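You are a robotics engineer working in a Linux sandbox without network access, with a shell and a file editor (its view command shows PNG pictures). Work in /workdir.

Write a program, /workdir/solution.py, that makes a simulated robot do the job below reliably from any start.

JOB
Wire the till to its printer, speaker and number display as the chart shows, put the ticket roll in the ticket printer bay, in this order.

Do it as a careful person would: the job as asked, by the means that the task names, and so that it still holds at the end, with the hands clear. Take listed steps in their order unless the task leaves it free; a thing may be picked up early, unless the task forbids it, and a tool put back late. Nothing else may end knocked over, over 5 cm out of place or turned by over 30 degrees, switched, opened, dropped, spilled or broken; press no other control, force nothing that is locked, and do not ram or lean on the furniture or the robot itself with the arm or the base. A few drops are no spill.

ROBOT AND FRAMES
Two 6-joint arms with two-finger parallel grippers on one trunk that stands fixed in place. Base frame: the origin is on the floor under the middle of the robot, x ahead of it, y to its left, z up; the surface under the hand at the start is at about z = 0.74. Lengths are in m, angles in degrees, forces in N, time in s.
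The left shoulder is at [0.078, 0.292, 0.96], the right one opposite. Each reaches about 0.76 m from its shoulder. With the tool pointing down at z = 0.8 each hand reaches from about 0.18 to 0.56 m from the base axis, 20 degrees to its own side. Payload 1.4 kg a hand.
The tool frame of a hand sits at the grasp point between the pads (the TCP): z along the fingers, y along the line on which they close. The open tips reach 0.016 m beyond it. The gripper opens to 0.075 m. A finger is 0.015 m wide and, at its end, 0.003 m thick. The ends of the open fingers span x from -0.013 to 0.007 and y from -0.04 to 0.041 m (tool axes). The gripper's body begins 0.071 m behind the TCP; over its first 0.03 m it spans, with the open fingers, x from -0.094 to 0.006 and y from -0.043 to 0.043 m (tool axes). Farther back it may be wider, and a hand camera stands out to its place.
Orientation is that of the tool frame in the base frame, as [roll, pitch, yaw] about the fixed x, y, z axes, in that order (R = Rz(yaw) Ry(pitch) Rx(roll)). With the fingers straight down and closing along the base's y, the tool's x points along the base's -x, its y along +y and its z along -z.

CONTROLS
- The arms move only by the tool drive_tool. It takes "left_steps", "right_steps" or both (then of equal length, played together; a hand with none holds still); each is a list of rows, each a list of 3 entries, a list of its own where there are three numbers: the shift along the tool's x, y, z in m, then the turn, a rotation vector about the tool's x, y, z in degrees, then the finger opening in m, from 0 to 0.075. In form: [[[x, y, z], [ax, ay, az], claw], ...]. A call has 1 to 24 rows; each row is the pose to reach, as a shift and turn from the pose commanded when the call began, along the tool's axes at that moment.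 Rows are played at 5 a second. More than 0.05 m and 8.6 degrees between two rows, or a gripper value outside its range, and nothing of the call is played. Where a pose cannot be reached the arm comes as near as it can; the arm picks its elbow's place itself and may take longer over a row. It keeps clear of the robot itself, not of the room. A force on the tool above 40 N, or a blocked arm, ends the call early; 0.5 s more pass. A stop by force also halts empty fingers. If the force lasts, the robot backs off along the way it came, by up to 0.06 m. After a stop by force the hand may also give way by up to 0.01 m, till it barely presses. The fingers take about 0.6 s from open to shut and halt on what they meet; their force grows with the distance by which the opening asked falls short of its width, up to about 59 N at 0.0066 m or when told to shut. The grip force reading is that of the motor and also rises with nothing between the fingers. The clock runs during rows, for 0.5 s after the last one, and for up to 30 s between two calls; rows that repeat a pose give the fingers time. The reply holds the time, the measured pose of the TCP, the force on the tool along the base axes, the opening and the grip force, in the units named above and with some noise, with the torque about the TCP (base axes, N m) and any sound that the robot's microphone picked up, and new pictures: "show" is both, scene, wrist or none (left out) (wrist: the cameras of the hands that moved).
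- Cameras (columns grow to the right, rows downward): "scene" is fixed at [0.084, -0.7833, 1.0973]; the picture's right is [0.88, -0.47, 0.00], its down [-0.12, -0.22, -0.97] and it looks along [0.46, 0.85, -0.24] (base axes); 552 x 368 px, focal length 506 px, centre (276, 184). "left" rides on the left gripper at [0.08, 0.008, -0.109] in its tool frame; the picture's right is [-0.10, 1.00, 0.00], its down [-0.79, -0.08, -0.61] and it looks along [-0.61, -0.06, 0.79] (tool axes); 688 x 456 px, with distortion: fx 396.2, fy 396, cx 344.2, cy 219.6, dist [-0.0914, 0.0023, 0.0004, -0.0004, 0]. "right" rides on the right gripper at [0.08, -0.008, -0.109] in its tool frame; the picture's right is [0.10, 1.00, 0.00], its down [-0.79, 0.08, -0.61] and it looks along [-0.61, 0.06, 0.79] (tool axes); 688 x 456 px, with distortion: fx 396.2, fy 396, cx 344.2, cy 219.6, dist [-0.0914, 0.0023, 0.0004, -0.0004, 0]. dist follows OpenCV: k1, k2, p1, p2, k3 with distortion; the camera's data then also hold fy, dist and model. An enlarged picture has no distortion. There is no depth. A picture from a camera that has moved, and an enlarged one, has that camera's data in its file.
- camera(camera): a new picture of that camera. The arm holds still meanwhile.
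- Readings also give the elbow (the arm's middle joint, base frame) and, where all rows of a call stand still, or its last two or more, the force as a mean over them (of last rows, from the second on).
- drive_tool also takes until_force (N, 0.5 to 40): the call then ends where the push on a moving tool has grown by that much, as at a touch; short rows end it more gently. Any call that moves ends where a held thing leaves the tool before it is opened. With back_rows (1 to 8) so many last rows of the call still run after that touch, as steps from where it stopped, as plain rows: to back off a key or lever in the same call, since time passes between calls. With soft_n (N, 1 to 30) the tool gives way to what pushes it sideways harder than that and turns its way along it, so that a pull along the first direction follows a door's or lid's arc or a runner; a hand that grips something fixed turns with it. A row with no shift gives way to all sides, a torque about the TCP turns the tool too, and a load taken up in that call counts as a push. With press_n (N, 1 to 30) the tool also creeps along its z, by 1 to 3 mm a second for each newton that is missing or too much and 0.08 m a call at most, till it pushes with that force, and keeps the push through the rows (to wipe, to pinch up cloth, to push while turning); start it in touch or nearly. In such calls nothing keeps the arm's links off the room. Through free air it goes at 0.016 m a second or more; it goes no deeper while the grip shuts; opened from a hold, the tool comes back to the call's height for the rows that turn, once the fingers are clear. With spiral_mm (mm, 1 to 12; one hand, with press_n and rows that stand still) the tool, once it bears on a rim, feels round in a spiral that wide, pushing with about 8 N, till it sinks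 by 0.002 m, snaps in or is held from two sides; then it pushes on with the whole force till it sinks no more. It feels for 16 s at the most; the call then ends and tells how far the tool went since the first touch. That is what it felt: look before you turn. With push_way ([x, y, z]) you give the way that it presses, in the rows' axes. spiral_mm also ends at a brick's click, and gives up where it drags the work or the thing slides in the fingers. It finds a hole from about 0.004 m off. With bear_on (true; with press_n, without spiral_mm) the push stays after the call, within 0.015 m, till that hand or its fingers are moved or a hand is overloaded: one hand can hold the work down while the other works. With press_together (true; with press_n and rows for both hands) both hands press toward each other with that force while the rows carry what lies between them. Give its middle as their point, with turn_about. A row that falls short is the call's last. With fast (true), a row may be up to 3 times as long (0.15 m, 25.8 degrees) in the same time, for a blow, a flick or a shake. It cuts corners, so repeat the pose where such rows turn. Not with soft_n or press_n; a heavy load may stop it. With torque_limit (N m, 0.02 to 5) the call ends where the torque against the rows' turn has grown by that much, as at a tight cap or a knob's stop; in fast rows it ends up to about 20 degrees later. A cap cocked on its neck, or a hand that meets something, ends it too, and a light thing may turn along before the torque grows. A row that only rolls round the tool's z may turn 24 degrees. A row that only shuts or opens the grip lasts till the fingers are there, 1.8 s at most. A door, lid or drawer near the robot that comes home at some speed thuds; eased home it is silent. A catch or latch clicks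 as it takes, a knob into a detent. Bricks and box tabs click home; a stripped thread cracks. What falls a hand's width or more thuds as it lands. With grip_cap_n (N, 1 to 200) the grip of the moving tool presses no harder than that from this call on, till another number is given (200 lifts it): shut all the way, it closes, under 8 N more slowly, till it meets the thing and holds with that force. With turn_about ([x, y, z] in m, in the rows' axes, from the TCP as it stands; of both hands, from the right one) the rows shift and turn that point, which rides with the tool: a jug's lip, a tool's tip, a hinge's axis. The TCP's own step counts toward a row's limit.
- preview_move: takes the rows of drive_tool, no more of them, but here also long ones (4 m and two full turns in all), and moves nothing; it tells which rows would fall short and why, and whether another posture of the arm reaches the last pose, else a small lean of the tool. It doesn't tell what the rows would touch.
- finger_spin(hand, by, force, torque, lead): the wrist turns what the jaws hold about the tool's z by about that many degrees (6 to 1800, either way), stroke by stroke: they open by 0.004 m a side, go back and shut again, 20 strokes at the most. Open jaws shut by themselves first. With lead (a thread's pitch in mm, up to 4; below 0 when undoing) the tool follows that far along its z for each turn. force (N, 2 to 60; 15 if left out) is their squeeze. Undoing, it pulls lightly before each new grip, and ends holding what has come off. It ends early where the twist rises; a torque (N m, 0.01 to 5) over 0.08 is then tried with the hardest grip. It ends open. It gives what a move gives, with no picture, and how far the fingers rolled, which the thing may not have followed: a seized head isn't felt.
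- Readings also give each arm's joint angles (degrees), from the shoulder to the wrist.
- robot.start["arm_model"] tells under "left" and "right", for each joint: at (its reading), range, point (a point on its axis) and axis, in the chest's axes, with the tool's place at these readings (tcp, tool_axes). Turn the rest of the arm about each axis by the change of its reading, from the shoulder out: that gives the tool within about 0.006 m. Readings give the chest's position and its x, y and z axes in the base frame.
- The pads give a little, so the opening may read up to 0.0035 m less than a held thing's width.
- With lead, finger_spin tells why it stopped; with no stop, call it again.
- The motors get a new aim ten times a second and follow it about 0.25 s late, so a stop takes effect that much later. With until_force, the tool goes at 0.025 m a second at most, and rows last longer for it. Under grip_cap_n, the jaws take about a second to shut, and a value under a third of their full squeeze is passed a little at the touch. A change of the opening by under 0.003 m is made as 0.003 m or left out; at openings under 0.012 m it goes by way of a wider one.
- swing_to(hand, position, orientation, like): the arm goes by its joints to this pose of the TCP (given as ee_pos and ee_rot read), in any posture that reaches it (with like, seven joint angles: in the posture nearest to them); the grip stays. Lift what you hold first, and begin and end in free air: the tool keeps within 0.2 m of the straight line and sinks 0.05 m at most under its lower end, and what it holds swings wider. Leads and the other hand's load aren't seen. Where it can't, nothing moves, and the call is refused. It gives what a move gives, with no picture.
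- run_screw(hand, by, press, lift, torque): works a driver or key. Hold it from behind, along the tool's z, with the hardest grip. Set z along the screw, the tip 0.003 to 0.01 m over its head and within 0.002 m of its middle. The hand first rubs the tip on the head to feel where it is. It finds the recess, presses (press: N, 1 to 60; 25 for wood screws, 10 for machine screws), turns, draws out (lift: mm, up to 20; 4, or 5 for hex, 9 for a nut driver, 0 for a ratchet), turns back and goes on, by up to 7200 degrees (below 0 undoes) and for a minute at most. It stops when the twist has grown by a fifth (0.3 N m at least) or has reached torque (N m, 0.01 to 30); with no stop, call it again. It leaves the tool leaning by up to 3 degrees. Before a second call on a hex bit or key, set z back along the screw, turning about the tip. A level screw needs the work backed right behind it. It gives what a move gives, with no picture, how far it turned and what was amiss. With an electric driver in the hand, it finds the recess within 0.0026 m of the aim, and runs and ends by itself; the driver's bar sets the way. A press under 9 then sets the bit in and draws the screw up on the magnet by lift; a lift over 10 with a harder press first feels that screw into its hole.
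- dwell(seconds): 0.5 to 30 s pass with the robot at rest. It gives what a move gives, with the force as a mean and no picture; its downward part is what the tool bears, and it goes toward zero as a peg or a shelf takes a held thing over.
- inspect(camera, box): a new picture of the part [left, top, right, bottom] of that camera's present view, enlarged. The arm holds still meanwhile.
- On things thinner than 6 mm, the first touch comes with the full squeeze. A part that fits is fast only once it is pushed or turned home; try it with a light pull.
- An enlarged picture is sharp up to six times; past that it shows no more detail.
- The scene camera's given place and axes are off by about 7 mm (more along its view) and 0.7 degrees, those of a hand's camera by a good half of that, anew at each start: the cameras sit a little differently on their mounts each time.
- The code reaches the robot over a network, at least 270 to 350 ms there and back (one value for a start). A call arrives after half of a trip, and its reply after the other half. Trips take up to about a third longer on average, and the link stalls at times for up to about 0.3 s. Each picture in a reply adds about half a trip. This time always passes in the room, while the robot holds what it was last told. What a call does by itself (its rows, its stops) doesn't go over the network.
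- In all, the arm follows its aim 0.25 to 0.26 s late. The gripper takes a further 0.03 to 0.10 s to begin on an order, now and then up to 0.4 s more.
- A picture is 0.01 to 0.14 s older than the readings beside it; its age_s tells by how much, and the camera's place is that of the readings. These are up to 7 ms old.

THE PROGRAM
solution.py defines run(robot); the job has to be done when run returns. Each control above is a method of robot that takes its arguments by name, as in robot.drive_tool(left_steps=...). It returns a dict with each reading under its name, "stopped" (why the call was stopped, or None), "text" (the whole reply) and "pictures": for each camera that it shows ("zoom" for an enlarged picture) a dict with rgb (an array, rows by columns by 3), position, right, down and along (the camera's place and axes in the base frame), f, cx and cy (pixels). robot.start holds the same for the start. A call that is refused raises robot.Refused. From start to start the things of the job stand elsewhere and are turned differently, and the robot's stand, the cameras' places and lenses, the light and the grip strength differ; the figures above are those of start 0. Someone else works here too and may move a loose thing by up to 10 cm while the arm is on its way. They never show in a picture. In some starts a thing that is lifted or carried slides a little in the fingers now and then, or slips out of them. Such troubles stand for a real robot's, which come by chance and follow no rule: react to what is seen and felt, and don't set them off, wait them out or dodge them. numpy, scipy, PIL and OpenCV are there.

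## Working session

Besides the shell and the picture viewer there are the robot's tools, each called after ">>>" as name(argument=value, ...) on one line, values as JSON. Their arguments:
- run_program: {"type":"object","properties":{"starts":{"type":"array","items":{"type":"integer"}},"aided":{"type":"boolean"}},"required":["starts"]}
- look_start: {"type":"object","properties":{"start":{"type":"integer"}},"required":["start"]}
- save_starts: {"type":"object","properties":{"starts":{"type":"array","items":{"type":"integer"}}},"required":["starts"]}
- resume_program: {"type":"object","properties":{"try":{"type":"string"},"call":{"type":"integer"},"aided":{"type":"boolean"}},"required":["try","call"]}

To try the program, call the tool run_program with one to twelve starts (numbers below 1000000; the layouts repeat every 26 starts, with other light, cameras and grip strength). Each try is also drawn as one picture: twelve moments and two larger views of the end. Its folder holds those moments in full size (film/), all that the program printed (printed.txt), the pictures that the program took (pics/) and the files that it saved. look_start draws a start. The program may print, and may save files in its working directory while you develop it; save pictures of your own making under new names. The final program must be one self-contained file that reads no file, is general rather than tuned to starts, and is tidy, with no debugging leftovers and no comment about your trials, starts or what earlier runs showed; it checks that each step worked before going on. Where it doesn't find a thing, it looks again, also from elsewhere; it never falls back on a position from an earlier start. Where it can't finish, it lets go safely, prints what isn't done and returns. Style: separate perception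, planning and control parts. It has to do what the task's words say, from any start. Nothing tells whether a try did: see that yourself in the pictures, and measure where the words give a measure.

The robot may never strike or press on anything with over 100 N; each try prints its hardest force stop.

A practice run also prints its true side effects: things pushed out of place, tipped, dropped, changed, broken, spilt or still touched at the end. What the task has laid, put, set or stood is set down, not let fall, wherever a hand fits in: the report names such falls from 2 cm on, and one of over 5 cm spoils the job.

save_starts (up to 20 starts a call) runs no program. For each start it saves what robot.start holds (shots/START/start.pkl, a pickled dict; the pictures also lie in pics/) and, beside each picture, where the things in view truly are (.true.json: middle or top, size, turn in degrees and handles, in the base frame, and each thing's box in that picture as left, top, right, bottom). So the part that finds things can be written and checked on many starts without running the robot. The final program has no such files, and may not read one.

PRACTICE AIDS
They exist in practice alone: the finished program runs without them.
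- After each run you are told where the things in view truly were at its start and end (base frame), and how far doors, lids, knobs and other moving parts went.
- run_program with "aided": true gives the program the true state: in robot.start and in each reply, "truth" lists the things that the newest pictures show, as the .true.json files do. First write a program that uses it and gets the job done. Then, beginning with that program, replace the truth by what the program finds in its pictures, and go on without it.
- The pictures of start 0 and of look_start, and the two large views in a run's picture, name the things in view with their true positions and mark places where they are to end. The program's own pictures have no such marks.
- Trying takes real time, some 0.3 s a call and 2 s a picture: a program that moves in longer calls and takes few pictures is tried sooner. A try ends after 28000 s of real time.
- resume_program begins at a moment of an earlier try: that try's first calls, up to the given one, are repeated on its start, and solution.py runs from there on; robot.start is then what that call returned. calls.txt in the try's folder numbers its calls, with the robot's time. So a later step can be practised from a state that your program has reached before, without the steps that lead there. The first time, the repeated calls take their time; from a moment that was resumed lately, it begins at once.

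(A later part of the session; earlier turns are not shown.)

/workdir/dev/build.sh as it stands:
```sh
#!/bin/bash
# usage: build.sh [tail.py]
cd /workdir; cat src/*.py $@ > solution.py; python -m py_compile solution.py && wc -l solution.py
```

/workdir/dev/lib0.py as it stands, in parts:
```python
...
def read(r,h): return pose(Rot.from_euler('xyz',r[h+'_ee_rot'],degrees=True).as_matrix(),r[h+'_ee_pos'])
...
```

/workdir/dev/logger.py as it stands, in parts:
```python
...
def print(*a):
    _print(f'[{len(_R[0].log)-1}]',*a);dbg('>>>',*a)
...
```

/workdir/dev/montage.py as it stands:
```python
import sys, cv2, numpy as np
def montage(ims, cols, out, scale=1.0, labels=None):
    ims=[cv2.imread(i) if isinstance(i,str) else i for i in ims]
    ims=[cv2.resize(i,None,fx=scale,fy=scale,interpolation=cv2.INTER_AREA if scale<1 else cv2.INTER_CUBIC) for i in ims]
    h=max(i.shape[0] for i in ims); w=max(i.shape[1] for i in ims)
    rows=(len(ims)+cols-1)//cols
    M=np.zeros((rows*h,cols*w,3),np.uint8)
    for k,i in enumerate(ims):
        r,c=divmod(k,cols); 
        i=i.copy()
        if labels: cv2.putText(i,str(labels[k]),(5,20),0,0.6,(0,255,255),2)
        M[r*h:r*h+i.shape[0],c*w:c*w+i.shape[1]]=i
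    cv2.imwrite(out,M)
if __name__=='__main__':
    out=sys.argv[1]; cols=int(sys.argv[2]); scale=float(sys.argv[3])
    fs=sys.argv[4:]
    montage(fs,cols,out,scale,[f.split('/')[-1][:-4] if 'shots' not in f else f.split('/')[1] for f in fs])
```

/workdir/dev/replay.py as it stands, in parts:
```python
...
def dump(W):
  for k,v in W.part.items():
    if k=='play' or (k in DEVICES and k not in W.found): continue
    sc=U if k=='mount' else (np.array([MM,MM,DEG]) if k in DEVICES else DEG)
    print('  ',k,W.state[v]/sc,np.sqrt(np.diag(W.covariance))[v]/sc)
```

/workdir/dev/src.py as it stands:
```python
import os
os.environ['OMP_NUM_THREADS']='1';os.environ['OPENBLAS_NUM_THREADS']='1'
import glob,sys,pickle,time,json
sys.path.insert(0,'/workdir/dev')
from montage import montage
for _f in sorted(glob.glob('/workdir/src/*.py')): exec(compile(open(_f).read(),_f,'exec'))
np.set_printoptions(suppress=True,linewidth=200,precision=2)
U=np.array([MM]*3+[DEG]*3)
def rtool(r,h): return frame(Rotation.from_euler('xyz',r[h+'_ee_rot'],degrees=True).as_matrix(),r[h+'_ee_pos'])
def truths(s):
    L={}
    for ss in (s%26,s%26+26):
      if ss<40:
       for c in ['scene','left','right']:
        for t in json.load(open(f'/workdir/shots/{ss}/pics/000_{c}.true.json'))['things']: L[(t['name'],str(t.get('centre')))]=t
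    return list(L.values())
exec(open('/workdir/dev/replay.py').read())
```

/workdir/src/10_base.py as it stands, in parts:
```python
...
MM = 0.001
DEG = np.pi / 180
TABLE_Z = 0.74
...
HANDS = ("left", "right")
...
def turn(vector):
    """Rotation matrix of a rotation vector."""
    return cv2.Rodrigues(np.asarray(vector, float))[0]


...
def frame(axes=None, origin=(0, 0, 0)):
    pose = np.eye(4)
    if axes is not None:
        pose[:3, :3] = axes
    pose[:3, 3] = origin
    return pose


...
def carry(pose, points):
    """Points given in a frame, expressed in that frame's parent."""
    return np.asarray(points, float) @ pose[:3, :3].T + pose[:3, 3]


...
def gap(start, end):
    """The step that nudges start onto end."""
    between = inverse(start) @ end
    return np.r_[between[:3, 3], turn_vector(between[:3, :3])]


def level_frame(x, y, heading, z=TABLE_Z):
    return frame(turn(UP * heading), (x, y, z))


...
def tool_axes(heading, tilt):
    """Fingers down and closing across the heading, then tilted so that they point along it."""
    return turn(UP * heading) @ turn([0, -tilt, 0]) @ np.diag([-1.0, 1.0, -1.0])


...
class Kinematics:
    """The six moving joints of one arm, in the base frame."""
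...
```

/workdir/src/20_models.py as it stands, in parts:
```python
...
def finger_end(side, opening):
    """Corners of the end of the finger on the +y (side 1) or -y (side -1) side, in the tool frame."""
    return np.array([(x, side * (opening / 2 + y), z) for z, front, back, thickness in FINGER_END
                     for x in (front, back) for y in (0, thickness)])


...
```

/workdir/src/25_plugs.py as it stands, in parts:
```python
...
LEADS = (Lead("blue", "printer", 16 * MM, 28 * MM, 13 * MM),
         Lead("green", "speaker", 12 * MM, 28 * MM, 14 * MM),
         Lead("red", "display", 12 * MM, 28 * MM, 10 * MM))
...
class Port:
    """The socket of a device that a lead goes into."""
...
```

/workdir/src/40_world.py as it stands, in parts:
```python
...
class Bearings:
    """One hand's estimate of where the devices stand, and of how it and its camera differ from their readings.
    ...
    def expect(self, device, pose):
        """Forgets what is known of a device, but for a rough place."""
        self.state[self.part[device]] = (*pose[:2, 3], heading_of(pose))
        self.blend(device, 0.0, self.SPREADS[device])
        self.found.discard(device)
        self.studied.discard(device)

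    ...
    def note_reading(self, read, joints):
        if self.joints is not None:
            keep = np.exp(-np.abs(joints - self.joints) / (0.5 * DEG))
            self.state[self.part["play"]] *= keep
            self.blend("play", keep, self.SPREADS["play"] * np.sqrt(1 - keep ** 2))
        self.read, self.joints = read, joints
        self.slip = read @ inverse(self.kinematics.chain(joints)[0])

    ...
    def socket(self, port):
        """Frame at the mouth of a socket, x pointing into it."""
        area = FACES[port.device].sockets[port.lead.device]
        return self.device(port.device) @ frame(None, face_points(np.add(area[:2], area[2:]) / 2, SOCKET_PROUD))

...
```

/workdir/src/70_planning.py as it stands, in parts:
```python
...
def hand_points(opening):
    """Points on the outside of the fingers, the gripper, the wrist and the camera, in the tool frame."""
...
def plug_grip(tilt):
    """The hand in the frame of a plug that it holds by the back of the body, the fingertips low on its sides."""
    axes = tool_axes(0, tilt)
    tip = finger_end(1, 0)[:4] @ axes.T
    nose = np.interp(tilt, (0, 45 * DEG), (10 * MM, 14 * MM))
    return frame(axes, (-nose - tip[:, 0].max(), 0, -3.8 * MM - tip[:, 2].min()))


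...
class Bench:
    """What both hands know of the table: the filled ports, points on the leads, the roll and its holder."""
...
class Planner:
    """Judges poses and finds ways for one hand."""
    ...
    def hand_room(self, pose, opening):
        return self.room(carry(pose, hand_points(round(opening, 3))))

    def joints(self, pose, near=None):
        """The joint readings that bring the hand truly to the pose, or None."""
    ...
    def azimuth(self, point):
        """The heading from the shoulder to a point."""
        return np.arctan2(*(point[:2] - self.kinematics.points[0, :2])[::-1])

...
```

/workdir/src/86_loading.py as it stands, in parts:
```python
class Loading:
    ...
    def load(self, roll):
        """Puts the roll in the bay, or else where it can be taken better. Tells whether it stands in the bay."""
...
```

View /workdir/runs/016_start22/film/11_573s.png

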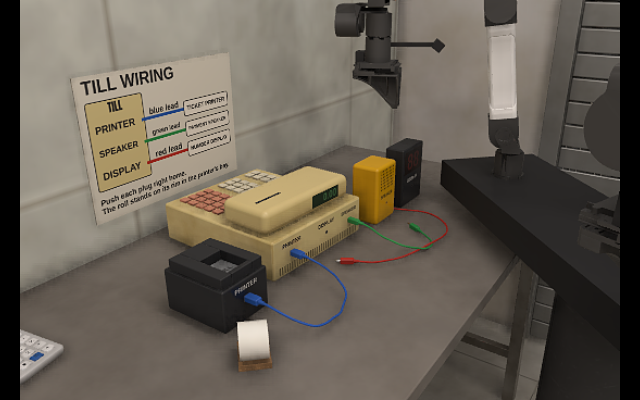

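```bash
cd /workdir && cat > dev/x5.py <<'E'
def run(robot):
    S=robot.start;out=open('debug.txt','w')
    printer=level_frame(0.703-0.0495*.7071,-0.052+0.0495*.7071,-45*DEG)
    for hand in ('right','left'):
      B=Bearings(Kinematics(S,hand),printer@frame(None,(0,-0.255,0)))
      for d,y in (('printer',0),('speaker',-0.49),('display',-0.625)): B.expect(d,printer@frame(None,(0,y,0)))
      aim=frame(Rotation.from_euler('xyz',S[hand+'_ee_rot'],degrees=True).as_matrix(),S[hand+'_ee_pos'])
      B.note_reading(aim,np.radians(S[hand+'_joint angles'])[B.kinematics.moving])
      for port in (Port('speaker',LEADS[1]),Port('display',LEADS[2])):
        print(hand,port,file=out)
        for t in ((30,42,48) if hand=='right' else (48,)):
          row=''
          for f in range(-75,76,15):
            home=B.socket(port)@frame(turn([f*DEG,0,0]),(-0.025,0,0))@plug_grip(t*DEG)
            s=gap(aim,home)
            text=robot.preview_move(**{hand+'_steps':[[s[:3].tolist(),np.degrees(s[3:]).tolist(),0.012]]})['text']
            k='ok  ' if 'fall short' not in text else ('body' if "robot's body" in text else 'arm ' if 'other arm' in text else 'self' if 'itself' in text else 'lim ')+('*' if 'no clear' not in text else '')
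            row+='%-6s'%k
            if t==48 and f in (-60,0,60): print('     ',f,text[:260].replace('\n',' '),file=out)
          print(t,row,file=out)
E
dev/build.sh dev/x5.py
```

```text
1968 solution.py
```

>>> run_program(starts=[22], aided=true)

```text
start 22: the program ran to its end; ended at 30 s after 88 calls; force stops 0; side effects: none; picture: runs/017_start22/film.png
truly, at the start (base frame, m): blue lead middle [0.449, -0.008, 0.743]; blue plug middle [0.507, -0.122, 0.746], turned -111.0 degrees; blue plug middle [0.569, 0.036, 0.746], turned -112.0 degrees; green lead middle [0.329, -0.13, 0.743]; green plug middle [0.424, -0.097, 0.746], turned -110.0 degrees; green plug middle [0.379, -0.218, 0.746], turned -110.0 degrees; red lead middle [0.303, -0.283, 0.743]; red plug middle [0.482, -0.167, 0.746], turned -117.0 degrees; ticket roll middle [0.666, 0.086, 0.773], turned 0.0 degrees; ticket printer bay top [0.703, -0.052, 0.82], turned -135.0 degrees; cream till middle [0.612, -0.343, 0.808], turned -138.0 degrees
truly, at the end (base frame, m): blue lead middle [0.449, -0.008, 0.743]; blue plug middle [0.507, -0.122, 0.746], turned -111.0 degrees; blue plug middle [0.569, 0.036, 0.746], turned -112.0 degrees; green lead middle [0.329, -0.13, 0.743]; green plug middle [0.424, -0.097, 0.746], turned -110.0 degrees; green plug middle [0.379, -0.218, 0.746], turned -110.0 degrees; red lead middle [0.303, -0.283, 0.743]; red plug middle [0.482, -0.167, 0.746], turned -117.0 degrees; ticket roll middle [0.666, 0.086, 0.773], turned 0.0 degrees; ticket printer bay top [0.703, -0.052, 0.82], turned -135.0 degrees; cream till middle [0.612, -0.343, 0.808], turned -138.0 degrees
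```

```bash
cd /workdir && cut -c1-220 runs/017_start22/debug.txt
```

```text
right the green lead into the speaker
30 lim   ok    ok    ok    ok    ok    body  body  body  body  body  
42 ok    ok    ok    ok    body* body  body  body  body  lim   lim   
      -60 every row is in reach
      0 right hand would fall short: row 1 (row 1: the arm would meet the robot's body; short by 0.038 m and 11.0 degrees; no clear posture reaches the last pose from here; it does with the tool turned by [-7.0, 7.0, -11
      60 right hand would fall short: row 1 (row 1: joint 3 at its end (1 is at the shoulder); short by 0.066 m and 29.0 degrees; no clear posture reaches the last pose from here)
48 ok    ok    ok    body* body  body  body  body  lim   lim   lim   
right the red lead into the display
30 body  body  body  body  body  body  body  body  body  body  body  
42 body  body  body  body  body  body  body  body  body  body  body  
      -60 right hand would fall short: row 1 (row 1: the arm would meet the robot's body; short by 0.119 m and 30.0 degrees; no clear posture reaches the last pose from here)
      0 right hand would fall short: row 1 (row 1: the arm would meet the robot's body; short by 0.16 m and 36.0 degrees; no clear posture reaches the last pose from here)
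      60 right hand would fall short: row 1 (row 1: the arm would meet the robot's body; short by 0.19 m and 61.0 degrees; no clear posture reaches the last pose from here)
48 body  body  body  body  body  body  body  body  body  body  body  
left the green lead into the speaker
      -60 every row is in reach
      0 left hand would fall short: row 1 (row 1: the arm would meet the robot's body; short by 0.133 m and 11.0 degrees; another posture of the arm reaches the last pose)
      60 left hand would fall short: row 1 (row 1: the arm would meet the robot's body; short by 0.185 m and 23.0 degrees; no clear posture reaches the last pose from here)
48 ok    ok    arm * arm   arm * body* body  body  body  body  body  
left the red lead into the display
      -60 left hand would fall short: row 1 (row 1: the arm would meet the robot's body; short by 0.191 m and 16.0 degrees; no clear posture reaches the last pose from here)
      0 left hand would fall short: row 1 (row 1: the arm would meet the robot's body; short by 0.178 m and 14.0 degrees; no clear posture reaches the last pose from here)
      60 left hand would fall short: row 1 (row 1: the arm would meet the other arm; short by 0.32 m and 36.0 degrees; no clear posture reaches the last pose from here)
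48 body  body  body  body  body  body  body  arm   arm   arm   arm   
```

```bash
cd /workdir && cat > dev/t_22b.py <<'E'
exec(open('/workdir/dev/src.py').read())
S=pickle.load(open('/workdir/shots/22/start.pkl','rb'))
printer=level_frame(0.703-0.0495*.7071,-0.052+0.0495*.7071,-45*DEG)
res=[]
for hand in HANDS:
  B=Bearings(Kinematics(S,hand),printer@frame(None,(0,-0.255,0)))
  for d,y in (('printer',0),('speaker',-0.49),('display',-0.625)): B.expect(d,printer@frame(None,(0,y,0)))
  B.note_reading(rtool(S,hand),np.radians(S[hand+'_joint angles'])[B.kinematics.moving])
  p=Planner(B,Bench());port=Port('display',LEADS[2]);K=B.kinematics
  for flip in (0,1):
    print(hand,'flip',flip,'   rolls -90..90')
    for t in range(-40,71,10):
      row=''
      for f in range(-90,91,15):
        ax=tool_axes(0,t*DEG)@turn([0,0,np.pi*flip]);tip=finger_end(1,0)[:4]@ax.T
        g=frame(ax,(-0.016-tip[:,0].max(),0,-3.8*MM-tip[:,2].min()))
        home=B.socket(port)@frame(turn([f*DEG,0,0]))@g
        room=min(p.hand_room(home,0.012),carry(home,hand_points(0.012))[:,2].min()-TABLE_Z);q=None
        if room>0.003:
          for da in (0,-0.6,0.6):
            for j6 in (0,1.5,-1.5):
              q=p.joints(home,np.r_[(p.azimuth(home[:3,3])+da)*K.axes[0,2],np.radians([30,100,20,90]),j6])
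              if q is not None: break
            if q is not None: break
        row+='   .   ' if room<=0.003 else '%3.0f/%s'%(room*1000,'---' if q is None else '%3.0f'%(q[2]/DEG))
        if q is not None: res.append((hand,flip,t,f,home.tolist()))
      if row.strip(' .'): print('%3d'%t,row)
json.dump(res,open('/workdir/dev/c22.json','w'));print(len(res))
E
python dev/t_22b.py
```

```text
left flip 0    rolls -90..90
 30    .      .      .      .      .      .      .      .      .      .      .     5/---   .   
 40    .      .      .      .      .      .      .      .      .      .    11/--- 16/---   .   
 50    .     9/ 27  9/ 26  9/---  9/--- 10/--- 13/--- 10/---  9/--- 10/--- 16/--- 16/---   .   
 60    .    14/ 39 16/ 40 16/ 29 16/--- 16/--- 16/--- 16/--- 16/--- 16/--- 16/--- 14/---   .   
 70    .    10/ 40  5/ 42   .      .      .      .      .      .      .     5/--- 10/---   .   
left flip 1    rolls -90..90
-10    .      .      .      .      .      .      .      .      .      .      .     5/---   .   
  0    .      .      .      .     7/---  7/--- 11/---  7/---  7/--- 14/--- 15/--- 16/---   .   
 10    .      .      .      .     8/--- 11/--- 16/--- 11/---  8/--- 16/--- 16/--- 16/---   .   
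 20    .      .      .      .    13/--- 16/--- 16/--- 16/--- 14/--- 16/--- 16/--- 16/---   .   
 30    .      .      .      .    16/--- 16/--- 16/--- 16/--- 16/--- 16/--- 16/--- 10/---   .   
 40    .     5/ 42  8/ 41 12/--- 16/--- 16/--- 16/--- 16/--- 16/--- 12/---  8/---  5/---   .   
 50    .      .      .      .      .     6/--- 15/---  6/---   .      .      .      .      .   
right flip 0    rolls -90..90
 30    .      .      .      .      .      .      .      .      .      .      .     5/129   .   
 40    .      .      .      .      .      .      .      .      .      .    11/153 16/138   .   
 50    .     9/146  9/160  9/171  9/--- 10/--- 13/--- 10/---  9/--- 10/174 16/164 16/150   .   
 60    .    14/163 16/172 16/--- 16/--- 16/--- 16/--- 16/--- 16/--- 16/--- 16/174 14/167   .   
 70    .    10/---  5/---   .      .      .      .      .      .      .     5/--- 10/---   .   
right flip 1    rolls -90..90
-10    .      .      .      .      .      .      .      .      .      .      .     5/115   .   
  0    .      .      .      .     7/---  7/--- 11/---  7/---  7/--- 14/--- 15/--- 16/122   .   
 10    .      .      .      .     8/--- 11/--- 16/--- 11/---  8/--- 16/--- 16/--- 16/129   .   
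 20    .      .      .      .    13/--- 16/--- 16/--- 16/--- 14/--- 16/--- 16/--- 16/136   .   
 30    .      .      .      .    16/--- 16/--- 16/--- 16/--- 16/--- 16/--- 16/--- 10/143   .   
 40    .     5/148  8/--- 12/--- 16/--- 16/--- 16/--- 16/--- 16/--- 12/---  8/---  5/150   .   
 50    .      .      .      .      .     6/--- 15/---  6/---   .      .      .      .      .   
29
```

```bash
cd /workdir && python - <<'E'
import json
C=json.load(open('/workdir/dev/c22.json'))
open('/workdir/dev/x5.py','w').write('C='+json.dumps(C)+'''
def run(robot):
    S=robot.start;out=open('debug.txt','w')
    for hand,flip,t,f,home in C:
        aim=frame(Rotation.from_euler('xyz',S[hand+'_ee_rot'],degrees=True).as_matrix(),S[hand+'_ee_pos'])
        s=gap(aim,np.array(home))
        text=robot.preview_move(**{hand+'_steps':[[s[:3].tolist(),np.degrees(s[3:]).tolist(),0.012]]})['text']
        print(hand,flip,t,f,text[text.find('(row')+7:][:200].replace('\\n',' '),file=out)
    aim=frame(Rotation.from_euler('xyz',S['right_ee_rot'],degrees=True).as_matrix(),S['right_ee_pos'])
    for z in (0.77,0.82,0.87,0.93):
      print('z',z,file=out)
      for y in (-0.2,-0.35,-0.45,-0.55,-0.65):
        row=''
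        for x in (0.1,0.14,0.18,0.22,0.26,0.3):
            s=gap(aim,frame(tool_axes(np.arctan2(y+.3,x-.06),0),(x,y,z)))
            text=robot.preview_move(right_steps=[[s[:3].tolist(),np.degrees(s[3:]).tolist(),0.012]])['text']
            row+='%-6s'%('ok' if 'fall short' not in text else ('body' if "body" in text else 'lim')+('*' if 'no clear' not in text else ''))
        print(y,row,file=out)
''')
E
dev/build.sh dev/x5.py
```

```text
1966 solution.py
```

>>> run_program(starts=[22])

```text
start 22: the program ran to its end; ended at 51 s after 149 calls; force stops 0; side effects: none; picture: runs/018_start22/film.png
truly, at the start (base frame, m): blue lead middle [0.449, -0.008, 0.743]; blue plug middle [0.507, -0.122, 0.746], turned -111.0 degrees; blue plug middle [0.569, 0.036, 0.746], turned -112.0 degrees; green lead middle [0.329, -0.13, 0.743]; green plug middle [0.424, -0.097, 0.746], turned -110.0 degrees; green plug middle [0.379, -0.218, 0.746], turned -110.0 degrees; red lead middle [0.303, -0.283, 0.743]; red plug middle [0.482, -0.167, 0.746], turned -117.0 degrees; ticket roll middle [0.666, 0.086, 0.773], turned 0.0 degrees; ticket printer bay top [0.703, -0.052, 0.82], turned -135.0 degrees; cream till middle [0.612, -0.343, 0.808], turned -138.0 degrees
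truly, at the end (base frame, m): blue lead middle [0.449, -0.008, 0.743]; blue plug middle [0.507, -0.122, 0.746], turned -111.0 degrees; blue plug middle [0.569, 0.036, 0.746], turned -112.0 degrees; green lead middle [0.329, -0.13, 0.743]; green plug middle [0.424, -0.097, 0.746], turned -110.0 degrees; green plug middle [0.379, -0.218, 0.746], turned -110.0 degrees; red lead middle [0.303, -0.283, 0.743]; red plug middle [0.482, -0.167, 0.746], turned -117.0 degrees; ticket roll middle [0.666, 0.086, 0.773], turned 0.0 degrees; ticket printer bay top [0.703, -0.052, 0.82], turned -135.0 degrees; cream till middle [0.612, -0.343, 0.808], turned -138.0 degrees
```

```bash
cd /workdir && wc -l src/*.py && ls dev runs
```

```text
  140 src/10_base.py
  184 src/20_models.py
   44 src/25_plugs.py
  127 src/30_camera.py
  282 src/40_world.py
  204 src/50_outlines.py
   99 src/55_roll.py
  222 src/70_planning.py
  180 src/80_control.py
  179 src/84_plugging.py
  147 src/86_loading.py
  140 src/90_job.py
 1948 total
dev:
P.pkl
ba.py
ba2.py
build.sh
c22.json
dbg.sh
ed.py
fing.py
glyph.py
kinfit.py
lib0.py
logger.py
m0.png
m1.png
m2.png
mk_picks.py
montage.py
mv.sh
picks.pkl
plugs.pkl
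poses.pkl
replay.py
sfm.py
src.py
steps.py
t_22.py
t_22b.py
t_bay.py
t_bay2.py
t_dims.py
t_hand.py
t_k.py
t_lag.py
t_lag2.py
t_lag3.py
t_lay.py
t_pick.py
t_plug.py
t_roll.py
t_roll2.py
t_roll3.py
t_roll4.py
t_row.py
t_track.py
t_way.py
t_world.py
tri.py
v1.py
v2.py
v3.py
v4.py
v5.py
wire.py
x0.pkl
x1.py
x2.py
x3.py
x4.py
x5.py

runs:
002_start1
004_start0
005_start0
005_start26
006_start0
007_start0
008_start0
009_start0
010_start0
011_start0
012_start0
013_start0
013_start2
014_start0
014_start11
014_start13
014_start15
014_start22
014_start24
015_start11
015_start13
015_start16
015_start21
015_start22
015_start3
016_start1
016_start10
016_start16
016_start22
016_start24
016_start5
017_start22
018_start22
```

```bash
cd /workdir && cat runs/018_start22/debug.txt | cut -c1-220 | head -150
```

```text
left 0 50 -75  the arm would meet the robot's body; short by 0.208 m and 19.0 degrees; no clear posture reaches the last pose from here)
left 0 50 -60  the arm would meet the robot's body; short by 0.201 m and 17.0 degrees; no clear posture reaches the last pose from here)
left 0 60 -75  the arm would meet the robot's body; short by 0.225 m and 21.0 degrees; no clear posture reaches the last pose from here)
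left 0 60 -60  the arm would meet the robot's body; short by 0.227 m and 20.0 degrees; no clear posture reaches the last pose from here)
left 0 60 -45  the arm would meet the robot's body; short by 0.229 m and 19.0 degrees; no clear posture reaches the last pose from here)
left 0 70 -75  the arm would meet the robot's body; short by 0.243 m and 24.0 degrees; no clear posture reaches the last pose from here)
left 0 70 -60  the arm would meet the robot's body; short by 0.253 m and 23.0 degrees; no clear posture reaches the last pose from here)
left 1 40 -75  joint 6 at its end (1 is at the shoulder); short by 0.371 m and 73.0 degrees; no clear posture reaches the last pose from here)
left 1 40 -60  joint 6 at its end (1 is at the shoulder); short by 0.392 m and 73.0 degrees; no clear posture reaches the last pose from here)
right 0 30 75  the arm would meet the robot's body; short by 0.176 m and 57.0 degrees; no clear posture reaches the last pose from here; it does with the tool turned by [5.0, -8.0, 12.0] degrees about the base axes
right 0 40 60  the arm would meet the robot's body; short by 0.179 m and 55.0 degrees; no clear posture reaches the last pose from here)
right 0 40 75  the arm would meet the robot's body; short by 0.185 m and 63.0 degrees; no clear posture reaches the last pose from here; it does with the tool turned by [3.0, -8.0, 12.0] degrees about the base axes
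right 0 50 -75  the arm would meet the robot's body; short by 0.059 m and 16.0 degrees; no clear posture reaches the last pose from here; it does with the tool turned by [5.0, 5.0, -29.0] degrees about the base axes
right 0 50 -60  the arm would meet the robot's body; short by 0.057 m and 14.0 degrees; no clear posture reaches the last pose from here)
right 0 50 -45  the arm would meet the robot's body; short by 0.128 m and 29.0 degrees; no clear posture reaches the last pose from here; it does with the tool turned by [-25.0, 2.0, -16.0] degrees about the base ax
right 0 50 45  the arm would meet the robot's body; short by 0.181 m and 54.0 degrees; no clear posture reaches the last pose from here)
right 0 50 60  the arm would meet the robot's body; short by 0.188 m and 61.0 degrees; no clear posture reaches the last pose from here)
right 0 50 75  the arm would meet the robot's body; short by 0.194 m and 69.0 degrees; no clear posture reaches the last pose from here)
right 0 60 -75  the arm would meet the robot's body; short by 0.125 m and 35.0 degrees; no clear posture reaches the last pose from here; it does with the tool turned by [-8.0, -1.0, -13.0] degrees about the base ax
right 0 60 -60  the arm would meet the robot's body; short by 0.137 m and 35.0 degrees; no clear posture reaches the last pose from here; it does with the tool turned by [-11.0, 4.0, -28.0] degrees about the base ax
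right 0 60 60  the arm would meet the robot's body; short by 0.194 m and 68.0 degrees; no clear posture reaches the last pose from here)
right 0 60 75  the arm would meet the robot's body; short by 0.198 m and 76.0 degrees; no clear posture reaches the last pose from here)
right 1 -10 75  joint 6 at its end (1 is at the shoulder); short by 0.127 m and 62.0 degrees; no clear posture reaches the last pose from here; it does with the tool turned by [-7.0, 8.0, 11.0] degrees about the bas
right 1 0 75  the arm would meet the robot's body; short by 0.127 m and 59.0 degrees; no clear posture reaches the last pose from here; it does with the tool turned by [3.0, 3.0, 14.0] degrees about the base axes)
right 1 10 75  the arm would meet the robot's body; short by 0.136 m and 61.0 degrees; no clear posture reaches the last pose from here; it does with the tool turned by [5.0, 5.0, 29.0] degrees about the base axes)
right 1 20 75  the arm would meet the robot's body; short by 0.137 m and 59.0 degrees; no clear posture reaches the last pose from here)
right 1 30 75  the arm would meet the robot's body; short by 0.136 m and 56.0 degrees; no clear posture reaches the last pose from here)
right 1 40 -75  joint 4 at its end (1 is at the shoulder); short by 0.224 m and 130.0 degrees; no clear posture reaches the last pose from here)
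right 1 40 75  the arm would meet the robot's body; short by 0.132 m and 52.0 degrees; no clear posture reaches the last pose from here)
z 0.77
-0.2 body  body  body  ok    ok    ok    
-0.35 body  body  body  ok    ok    ok    
-0.45 body  body  ok    ok    ok    ok    
-0.55 ok    ok    ok    ok    ok    ok    
-0.65 ok    ok    ok    ok    ok    ok    
z 0.82
-0.2 body  body  body  ok    ok    ok    
-0.35 body  body  body  body* ok    ok    
-0.45 body  body* ok    ok    ok    ok    
-0.55 ok    ok    ok    ok    ok    ok    
-0.65 ok    ok    ok    ok    ok    ok    
z 0.87
-0.2 body  body  body  ok    ok    ok    
-0.35 body  body  body  ok    ok    ok    
-0.45 body  ok    ok    ok    ok    ok    
-0.55 ok    ok    ok    ok    ok    ok    
-0.65 ok    ok    ok    ok    ok    ok    
z 0.93
-0.2 body  ok    ok    ok    ok    ok    
-0.35 body  body  ok    ok    ok    ok    
-0.45 ok    ok    ok    ok    ok    ok    
-0.55 ok    ok    ok    ok    ok    ok    
-0.65 ok    ok    ok    ok    ok    ok    
```

```bash
cd /workdir && cat src/10_base.py src/25_plugs.py src/30_camera.py
```

```text
"""Wires a till to its printer, speaker and number display, then loads the ticket roll.

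Parts: models of the things, geometry and kinematics, perception, planning, control, the job.
Lengths are in metres and angles in radians unless a name or comment says otherwise.
"""
import itertools
from dataclasses import dataclass, field
from functools import lru_cache, partial

import cv2
import numpy as np
from scipy import ndimage
from scipy.optimize import least_squares
from scipy.spatial.transform import Rotation

MM = 0.001
DEG = np.pi / 180
TABLE_Z = 0.74
UP = np.array([0.0, 0.0, 1.0])
HANDS = ("left", "right")


# ======================================================================================
# Geometry and kinematics
# ======================================================================================

def turn(vector):
    """Rotation matrix of a rotation vector."""
    return cv2.Rodrigues(np.asarray(vector, float))[0]


def turn_vector(matrix):
    return Rotation.from_matrix(matrix).as_rotvec()


def frame(axes=None, origin=(0, 0, 0)):
    pose = np.eye(4)
    if axes is not None:
        pose[:3, :3] = axes
    pose[:3, 3] = origin
    return pose


def inverse(pose):
    return frame(pose[:3, :3].T, -pose[:3, :3].T @ pose[:3, 3])


def carry(pose, points):
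    """Points given in a frame, expressed in that frame's parent."""
    return np.asarray(points, float) @ pose[:3, :3].T + pose[:3, 3]


def nudged(pose, step):
    """The pose shifted by step[:3] and turned by step[3:], both in its own axes."""
    return pose @ frame(turn(step[3:]), step[:3])


def shifted(pose, shift):
    return frame(pose[:3, :3], pose[:3, 3] + shift)


def gap(start, end):
    """The step that nudges start onto end."""
    between = inverse(start) @ end
    return np.r_[between[:3, 3], turn_vector(between[:3, :3])]


def level_frame(x, y, heading, z=TABLE_Z):
    return frame(turn(UP * heading), (x, y, z))


def heading_of(pose):
    return np.arctan2(pose[1, 0], pose[0, 0])


def wrapped(angle):
    return (angle + np.pi) % (2 * np.pi) - np.pi


def unit(vector):
    return vector / np.linalg.norm(vector, axis=-1, keepdims=True)


def tool_axes(heading, tilt):
    """Fingers down and closing across the heading, then tilted so that they point along it."""
    return turn(UP * heading) @ turn([0, -tilt, 0]) @ np.diag([-1.0, 1.0, -1.0])


def jacobian(function, x, step=1e-6):
    """Value and numerical derivative of a vector function."""
    value = function(x)
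    return value, np.stack([(function(x + e) - value) / step for e in np.eye(len(x)) * step], axis=1)


class Kinematics:
    """The six moving joints of one arm, in the base frame."""

    def __init__(self, start, hand):
        model = start["arm_model"][hand]
        self.moving = [i for i, (low, high) in enumerate(model["range"]) if high > low]
        chest = np.array(start["chest position"])
        self.home = np.radians(model["at"])[self.moving]
        self.limits = np.radians(model["range"])[self.moving]
        self.points = np.array(model["point"])[self.moving] + chest
        self.axes = unit(np.array(model["axis"])[self.moving])
        axes = Rotation.from_matrix(np.array(model["tool_axes"]).T).as_matrix()
        self.tool = frame(axes, np.array(model["tcp"]) + chest)

    def chain(self, joints):
        """Tool pose, and each joint's point and axis."""
        pose, points, axes = np.eye(4), [], []
        for point, axis, angle in zip(self.points, self.axes, joints - self.home):
            points.append(carry(pose, point))
            axes.append(pose[:3, :3] @ axis)
            rotation = turn(axis * angle)
            pose = pose @ frame(rotation, point - rotation @ point)
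        return pose @ self.tool, np.array(points), np.array(axes)

    def motion(self, joints):
        """Tool pose, and the tool's step (in its own axes) for each radian of each joint."""
        pose, points, axes = self.chain(joints)
        rotation = pose[:3, :3]
        return pose, np.hstack([np.cross(axes, pose[:3, 3] - points) @ rotation, axes @ rotation]).T

    def solve(self, goal, joints=None):
        """Joint angles that reach the pose, or None."""
        joints = self.home.copy() if joints is None else joints.copy()
        weight = np.array([1, 1, 1, 0.2, 0.2, 0.2])
        for _ in range(40):
            pose, motion = self.motion(joints)
            error, motion = gap(pose, goal) * weight, motion * weight[:, None]
            if np.linalg.norm(error) < 0.03 * MM:
                return joints
            step = np.linalg.solve(motion.T @ motion + 1e-4 * np.eye(6), motion.T @ error)
            joints = np.clip(joints + step / max(1, np.abs(step).max() / 0.4), *self.limits.T)
        return None

    def room(self, joints):
        """Angle left to the nearest joint stop."""
        return min((joints - self.limits[:, 0]).min(), (self.limits[:, 1] - joints).min())


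@dataclass(frozen=True)
class Lead:
    """A lead and the shape of its two plugs.

    A plug's frame sits in the middle of the front of its body: x along the tip, z up as it lies.
    """
    colour: str
    device: str
    width: float
    length: float
    tip: float
    height: float = 12 * MM
    rounding: float = 3.0 * MM
    boot: float = 10 * MM
    boot_radii: tuple = (4.0 * MM, 2.8 * MM)

    @property
    def middle(self):
        return np.array([-self.length / 2, 0, 0])

    @property
    def point(self):
        return np.array([self.tip, 0, 0])

    @property
    def box(self):
        return -self.length - self.boot, self.tip, -self.width / 2, self.width / 2, -self.height / 2, self.height / 2


LEADS = (Lead("blue", "printer", 16 * MM, 28 * MM, 13 * MM),
         Lead("green", "speaker", 12 * MM, 28 * MM, 14 * MM),
         Lead("red", "display", 12 * MM, 28 * MM, 10 * MM))


@dataclass(frozen=True)
class Port:
    """The socket of a device that a lead goes into."""
    device: str
    lead: Lead

    def __str__(self):
        return f"the {self.lead.colour} lead into the {self.device}"


# ======================================================================================
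# Perception: pictures, and the printed marks on the devices
# ======================================================================================

class Picture:
    """One picture, with the camera's pose as read and as best known (x right, y down, z ahead)."""

    def __init__(self, data):
        axes = Rotation.from_matrix(np.c_[data["right"], data["down"], data["along"]]).as_matrix()
        self.read_pose = self.pose = frame(axes, data["position"])
        self.focal = np.array([data["f"], data.get("fy", data["f"])])
        self.centre = np.array([data["cx"], data["cy"]]) - PIXEL_SHIFT
        self.lens = np.array(data.get("dist", np.zeros(5)), float)
        self.rgb = np.asarray(data["rgb"], np.float32)
        self.size = np.array(self.rgb.shape[1::-1])
        self.grey = self.rgb[..., :2].min(axis=2)

    def distorted(self, flat):
        k1, k2, p1, p2, k3 = self.lens[:5]
        x, y = flat[..., 0], flat[..., 1]
        r2 = np.minimum(x * x + y * y, 2.5)
        radial = 1 + r2 * (k1 + r2 * (k2 + r2 * k3))
        return np.stack([x * radial + 2 * p1 * x * y + p2 * (r2 + 2 * x * x),
                         y * radial + 2 * p2 * x * y + p1 * (r2 + 2 * y * y)], axis=-1)

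    def pixels(self, points, pose=None):
        local = carry(inverse(self.pose if pose is None else pose), points)
        return self.distorted(local[..., :2] / np.maximum(local[..., 2:], 1e-3)) * self.focal + self.centre

    def rays(self, pixels):
        seen = (np.asarray(pixels, float) - self.centre) / self.focal
        flat = seen.copy()
        for _ in range(8):
            flat += seen - self.distorted(flat)
        return unit(np.concatenate([flat, np.ones_like(flat[..., :1])], axis=-1)) @ self.pose[:3, :3].T

    def on_level(self, pixels, z):
        """Where the pixels' rays meet the level plane at height z."""
        rays, eye = self.rays(pixels), self.pose[:3, 3]
        return eye + rays * (z - eye[2]) / np.minimum(rays[..., 2:], -1e-3)

    def holds(self, pixels, margin=1):
        return np.all((pixels >= margin) & (pixels <= self.size - 1 - margin), axis=-1)

    def sample(self, image, pixels, interpolation=cv2.INTER_LINEAR):
        return cv2.remap(image, pixels.astype(np.float32), None, interpolation, borderMode=cv2.BORDER_REPLICATE)


PIXEL_SHIFT = 0.5
PRINT_STEP = 0.1


@lru_cache(maxsize=None)
def printed(device, area):
    """An area (left, bottom, right, top; mm) of a device's face, drawn from its model."""
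    left, bottom, right, top = area
    step = PRINT_STEP / 2
    image = np.full((round((top - bottom) / step), round((right - left) / step)), FACES[device].paint, np.uint8)
    for outlines, shade in FACES[device].shapes:
        corners = [np.round((((o - (left, top)) * (1, -1)) / step - 0.5) * 16).astype(np.int32) for o in outlines]
        cv2.fillPoly(image, corners, shade, shift=4)
    return cv2.resize(image, None, fx=0.5, fy=0.5, interpolation=cv2.INTER_AREA).astype(np.float32)


def peak(scores):
    """Sub-pixel place (column, row) and height of the highest score, or None at the border."""
    row, column = np.unravel_index(scores.argmax(), scores.shape)
    if not (0 < row < scores.shape[0] - 1 and 0 < column < scores.shape[1] - 1):
        return None
    lines = scores[row, column - 1:column + 2], scores[row - 1:row + 2, column]
    fine = [0.5 * (a - c) / min(a - 2 * b + c, -1e-9) for a, b, c in lines]
    return np.add((column, row), fine), scores[row, column]


def match_area(picture, device, pose, area, reach, least_scale=1.0):
    """Seeks an area of a face within reach (mm) of where it is expected.

    Gives its middle in the device's frame, the pixel that shows it and the correlation, or None.
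    """
    middle, size = np.add(area[:2], area[2:]) / 2, np.subtract(area[2:], area[:2])
    proud = SOCKET_PROUD if area in FACES[device].sockets.values() else 0.0
    probe = carry(pose, face_points(middle + np.array([(0, 0), (1, 0), (0, 1)])))
    sight = unit(probe[0] - picture.pose[:3, 3])
    pixels = picture.pixels(probe)
    scale = np.linalg.norm(pixels[1:] - pixels[0], axis=1)
    if (sight @ pose[:3, 0] < 0.25 or sight @ picture.pose[:3, 2] < 0.6 or scale.min() < least_scale
            or not picture.holds(pixels[0], margin=-reach * scale.min())):
        return None
    count = np.maximum(np.round(size * np.minimum(scale * (1.0 if reach > 4 else 2.0), 8)), 4).astype(int)
    step = size / count
    pad = np.ceil(reach / step).astype(int) + 1
    grid = np.stack(np.meshgrid(*[np.arange(n + 2 * p) - (n - 1) / 2 - p for n, p in zip(count, pad)]), axis=-1)
    where = picture.pixels(carry(pose, face_points(middle + grid * step * (1, -1), proud)))
    is_digit = device == "display" and area[1] > 80
    seen = picture.sample(picture.rgb[..., 0].copy() if is_digit else picture.grey, where, cv2.INTER_CUBIC)
    blur = 0.6 / scale / PRINT_STEP
    model = cv2.GaussianBlur(printed(device, area), (0, 0), blur[0], sigmaY=blur[1])
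    model = cv2.resize(model, tuple(count.tolist()), interpolation=cv2.INTER_AREA)
    found = peak(cv2.matchTemplate(seen, model, cv2.TM_CCOEFF_NORMED))
    if found is None:
        return None
    place = middle + (found[0] - pad) * step * (1, -1)
    if not picture.holds(picture.pixels(carry(pose, face_points(box_outline(*place, *size * 0.9)))), 0).all():
        return None
    return face_points(middle, proud), picture.pixels(carry(pose, face_points(place, proud))), found[1]


def match_glimpse(picture, device, pose, window, reach):
    """Tells which part of a face a picture shows in a window where that part is expected.

    Gives the point of the device at the window's middle, its pixel and the correlation, or None.
    """
    middle, size = np.add(window[:2], window[2:]) / 2, np.subtract(window[2:], window[:2])
    grid = np.stack(np.meshgrid(*[np.arange(n) - (n - 1) / 2 for n in np.round(size / PRINT_STEP)]), axis=-1)
    where = picture.pixels(carry(pose, face_points(middle + grid * PRINT_STEP * (1, -1))))
    if not picture.holds(where).all():
        return None
    area = (*np.floor(middle - size / 2 - reach).tolist(), *np.ceil(middle + size / 2 + reach).tolist())
    pixel_size = size[0] / np.linalg.norm(where[0, 0] - where[0, -1])
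    model = cv2.GaussianBlur(printed(device, area), (0, 0), 0.7 * pixel_size / PRINT_STEP)
    found = peak(cv2.matchTemplate(model, picture.sample(picture.grey, where, cv2.INTER_CUBIC), cv2.TM_CCOEFF_NORMED))
    if found is None:
        return None
    place = (area[0], area[3]) + (found[0] + np.array(where.shape[1::-1]) / 2) * PRINT_STEP * (1, -1)
    return face_points(place), picture.pixels(carry(pose, face_points(middle))), found[1]
```

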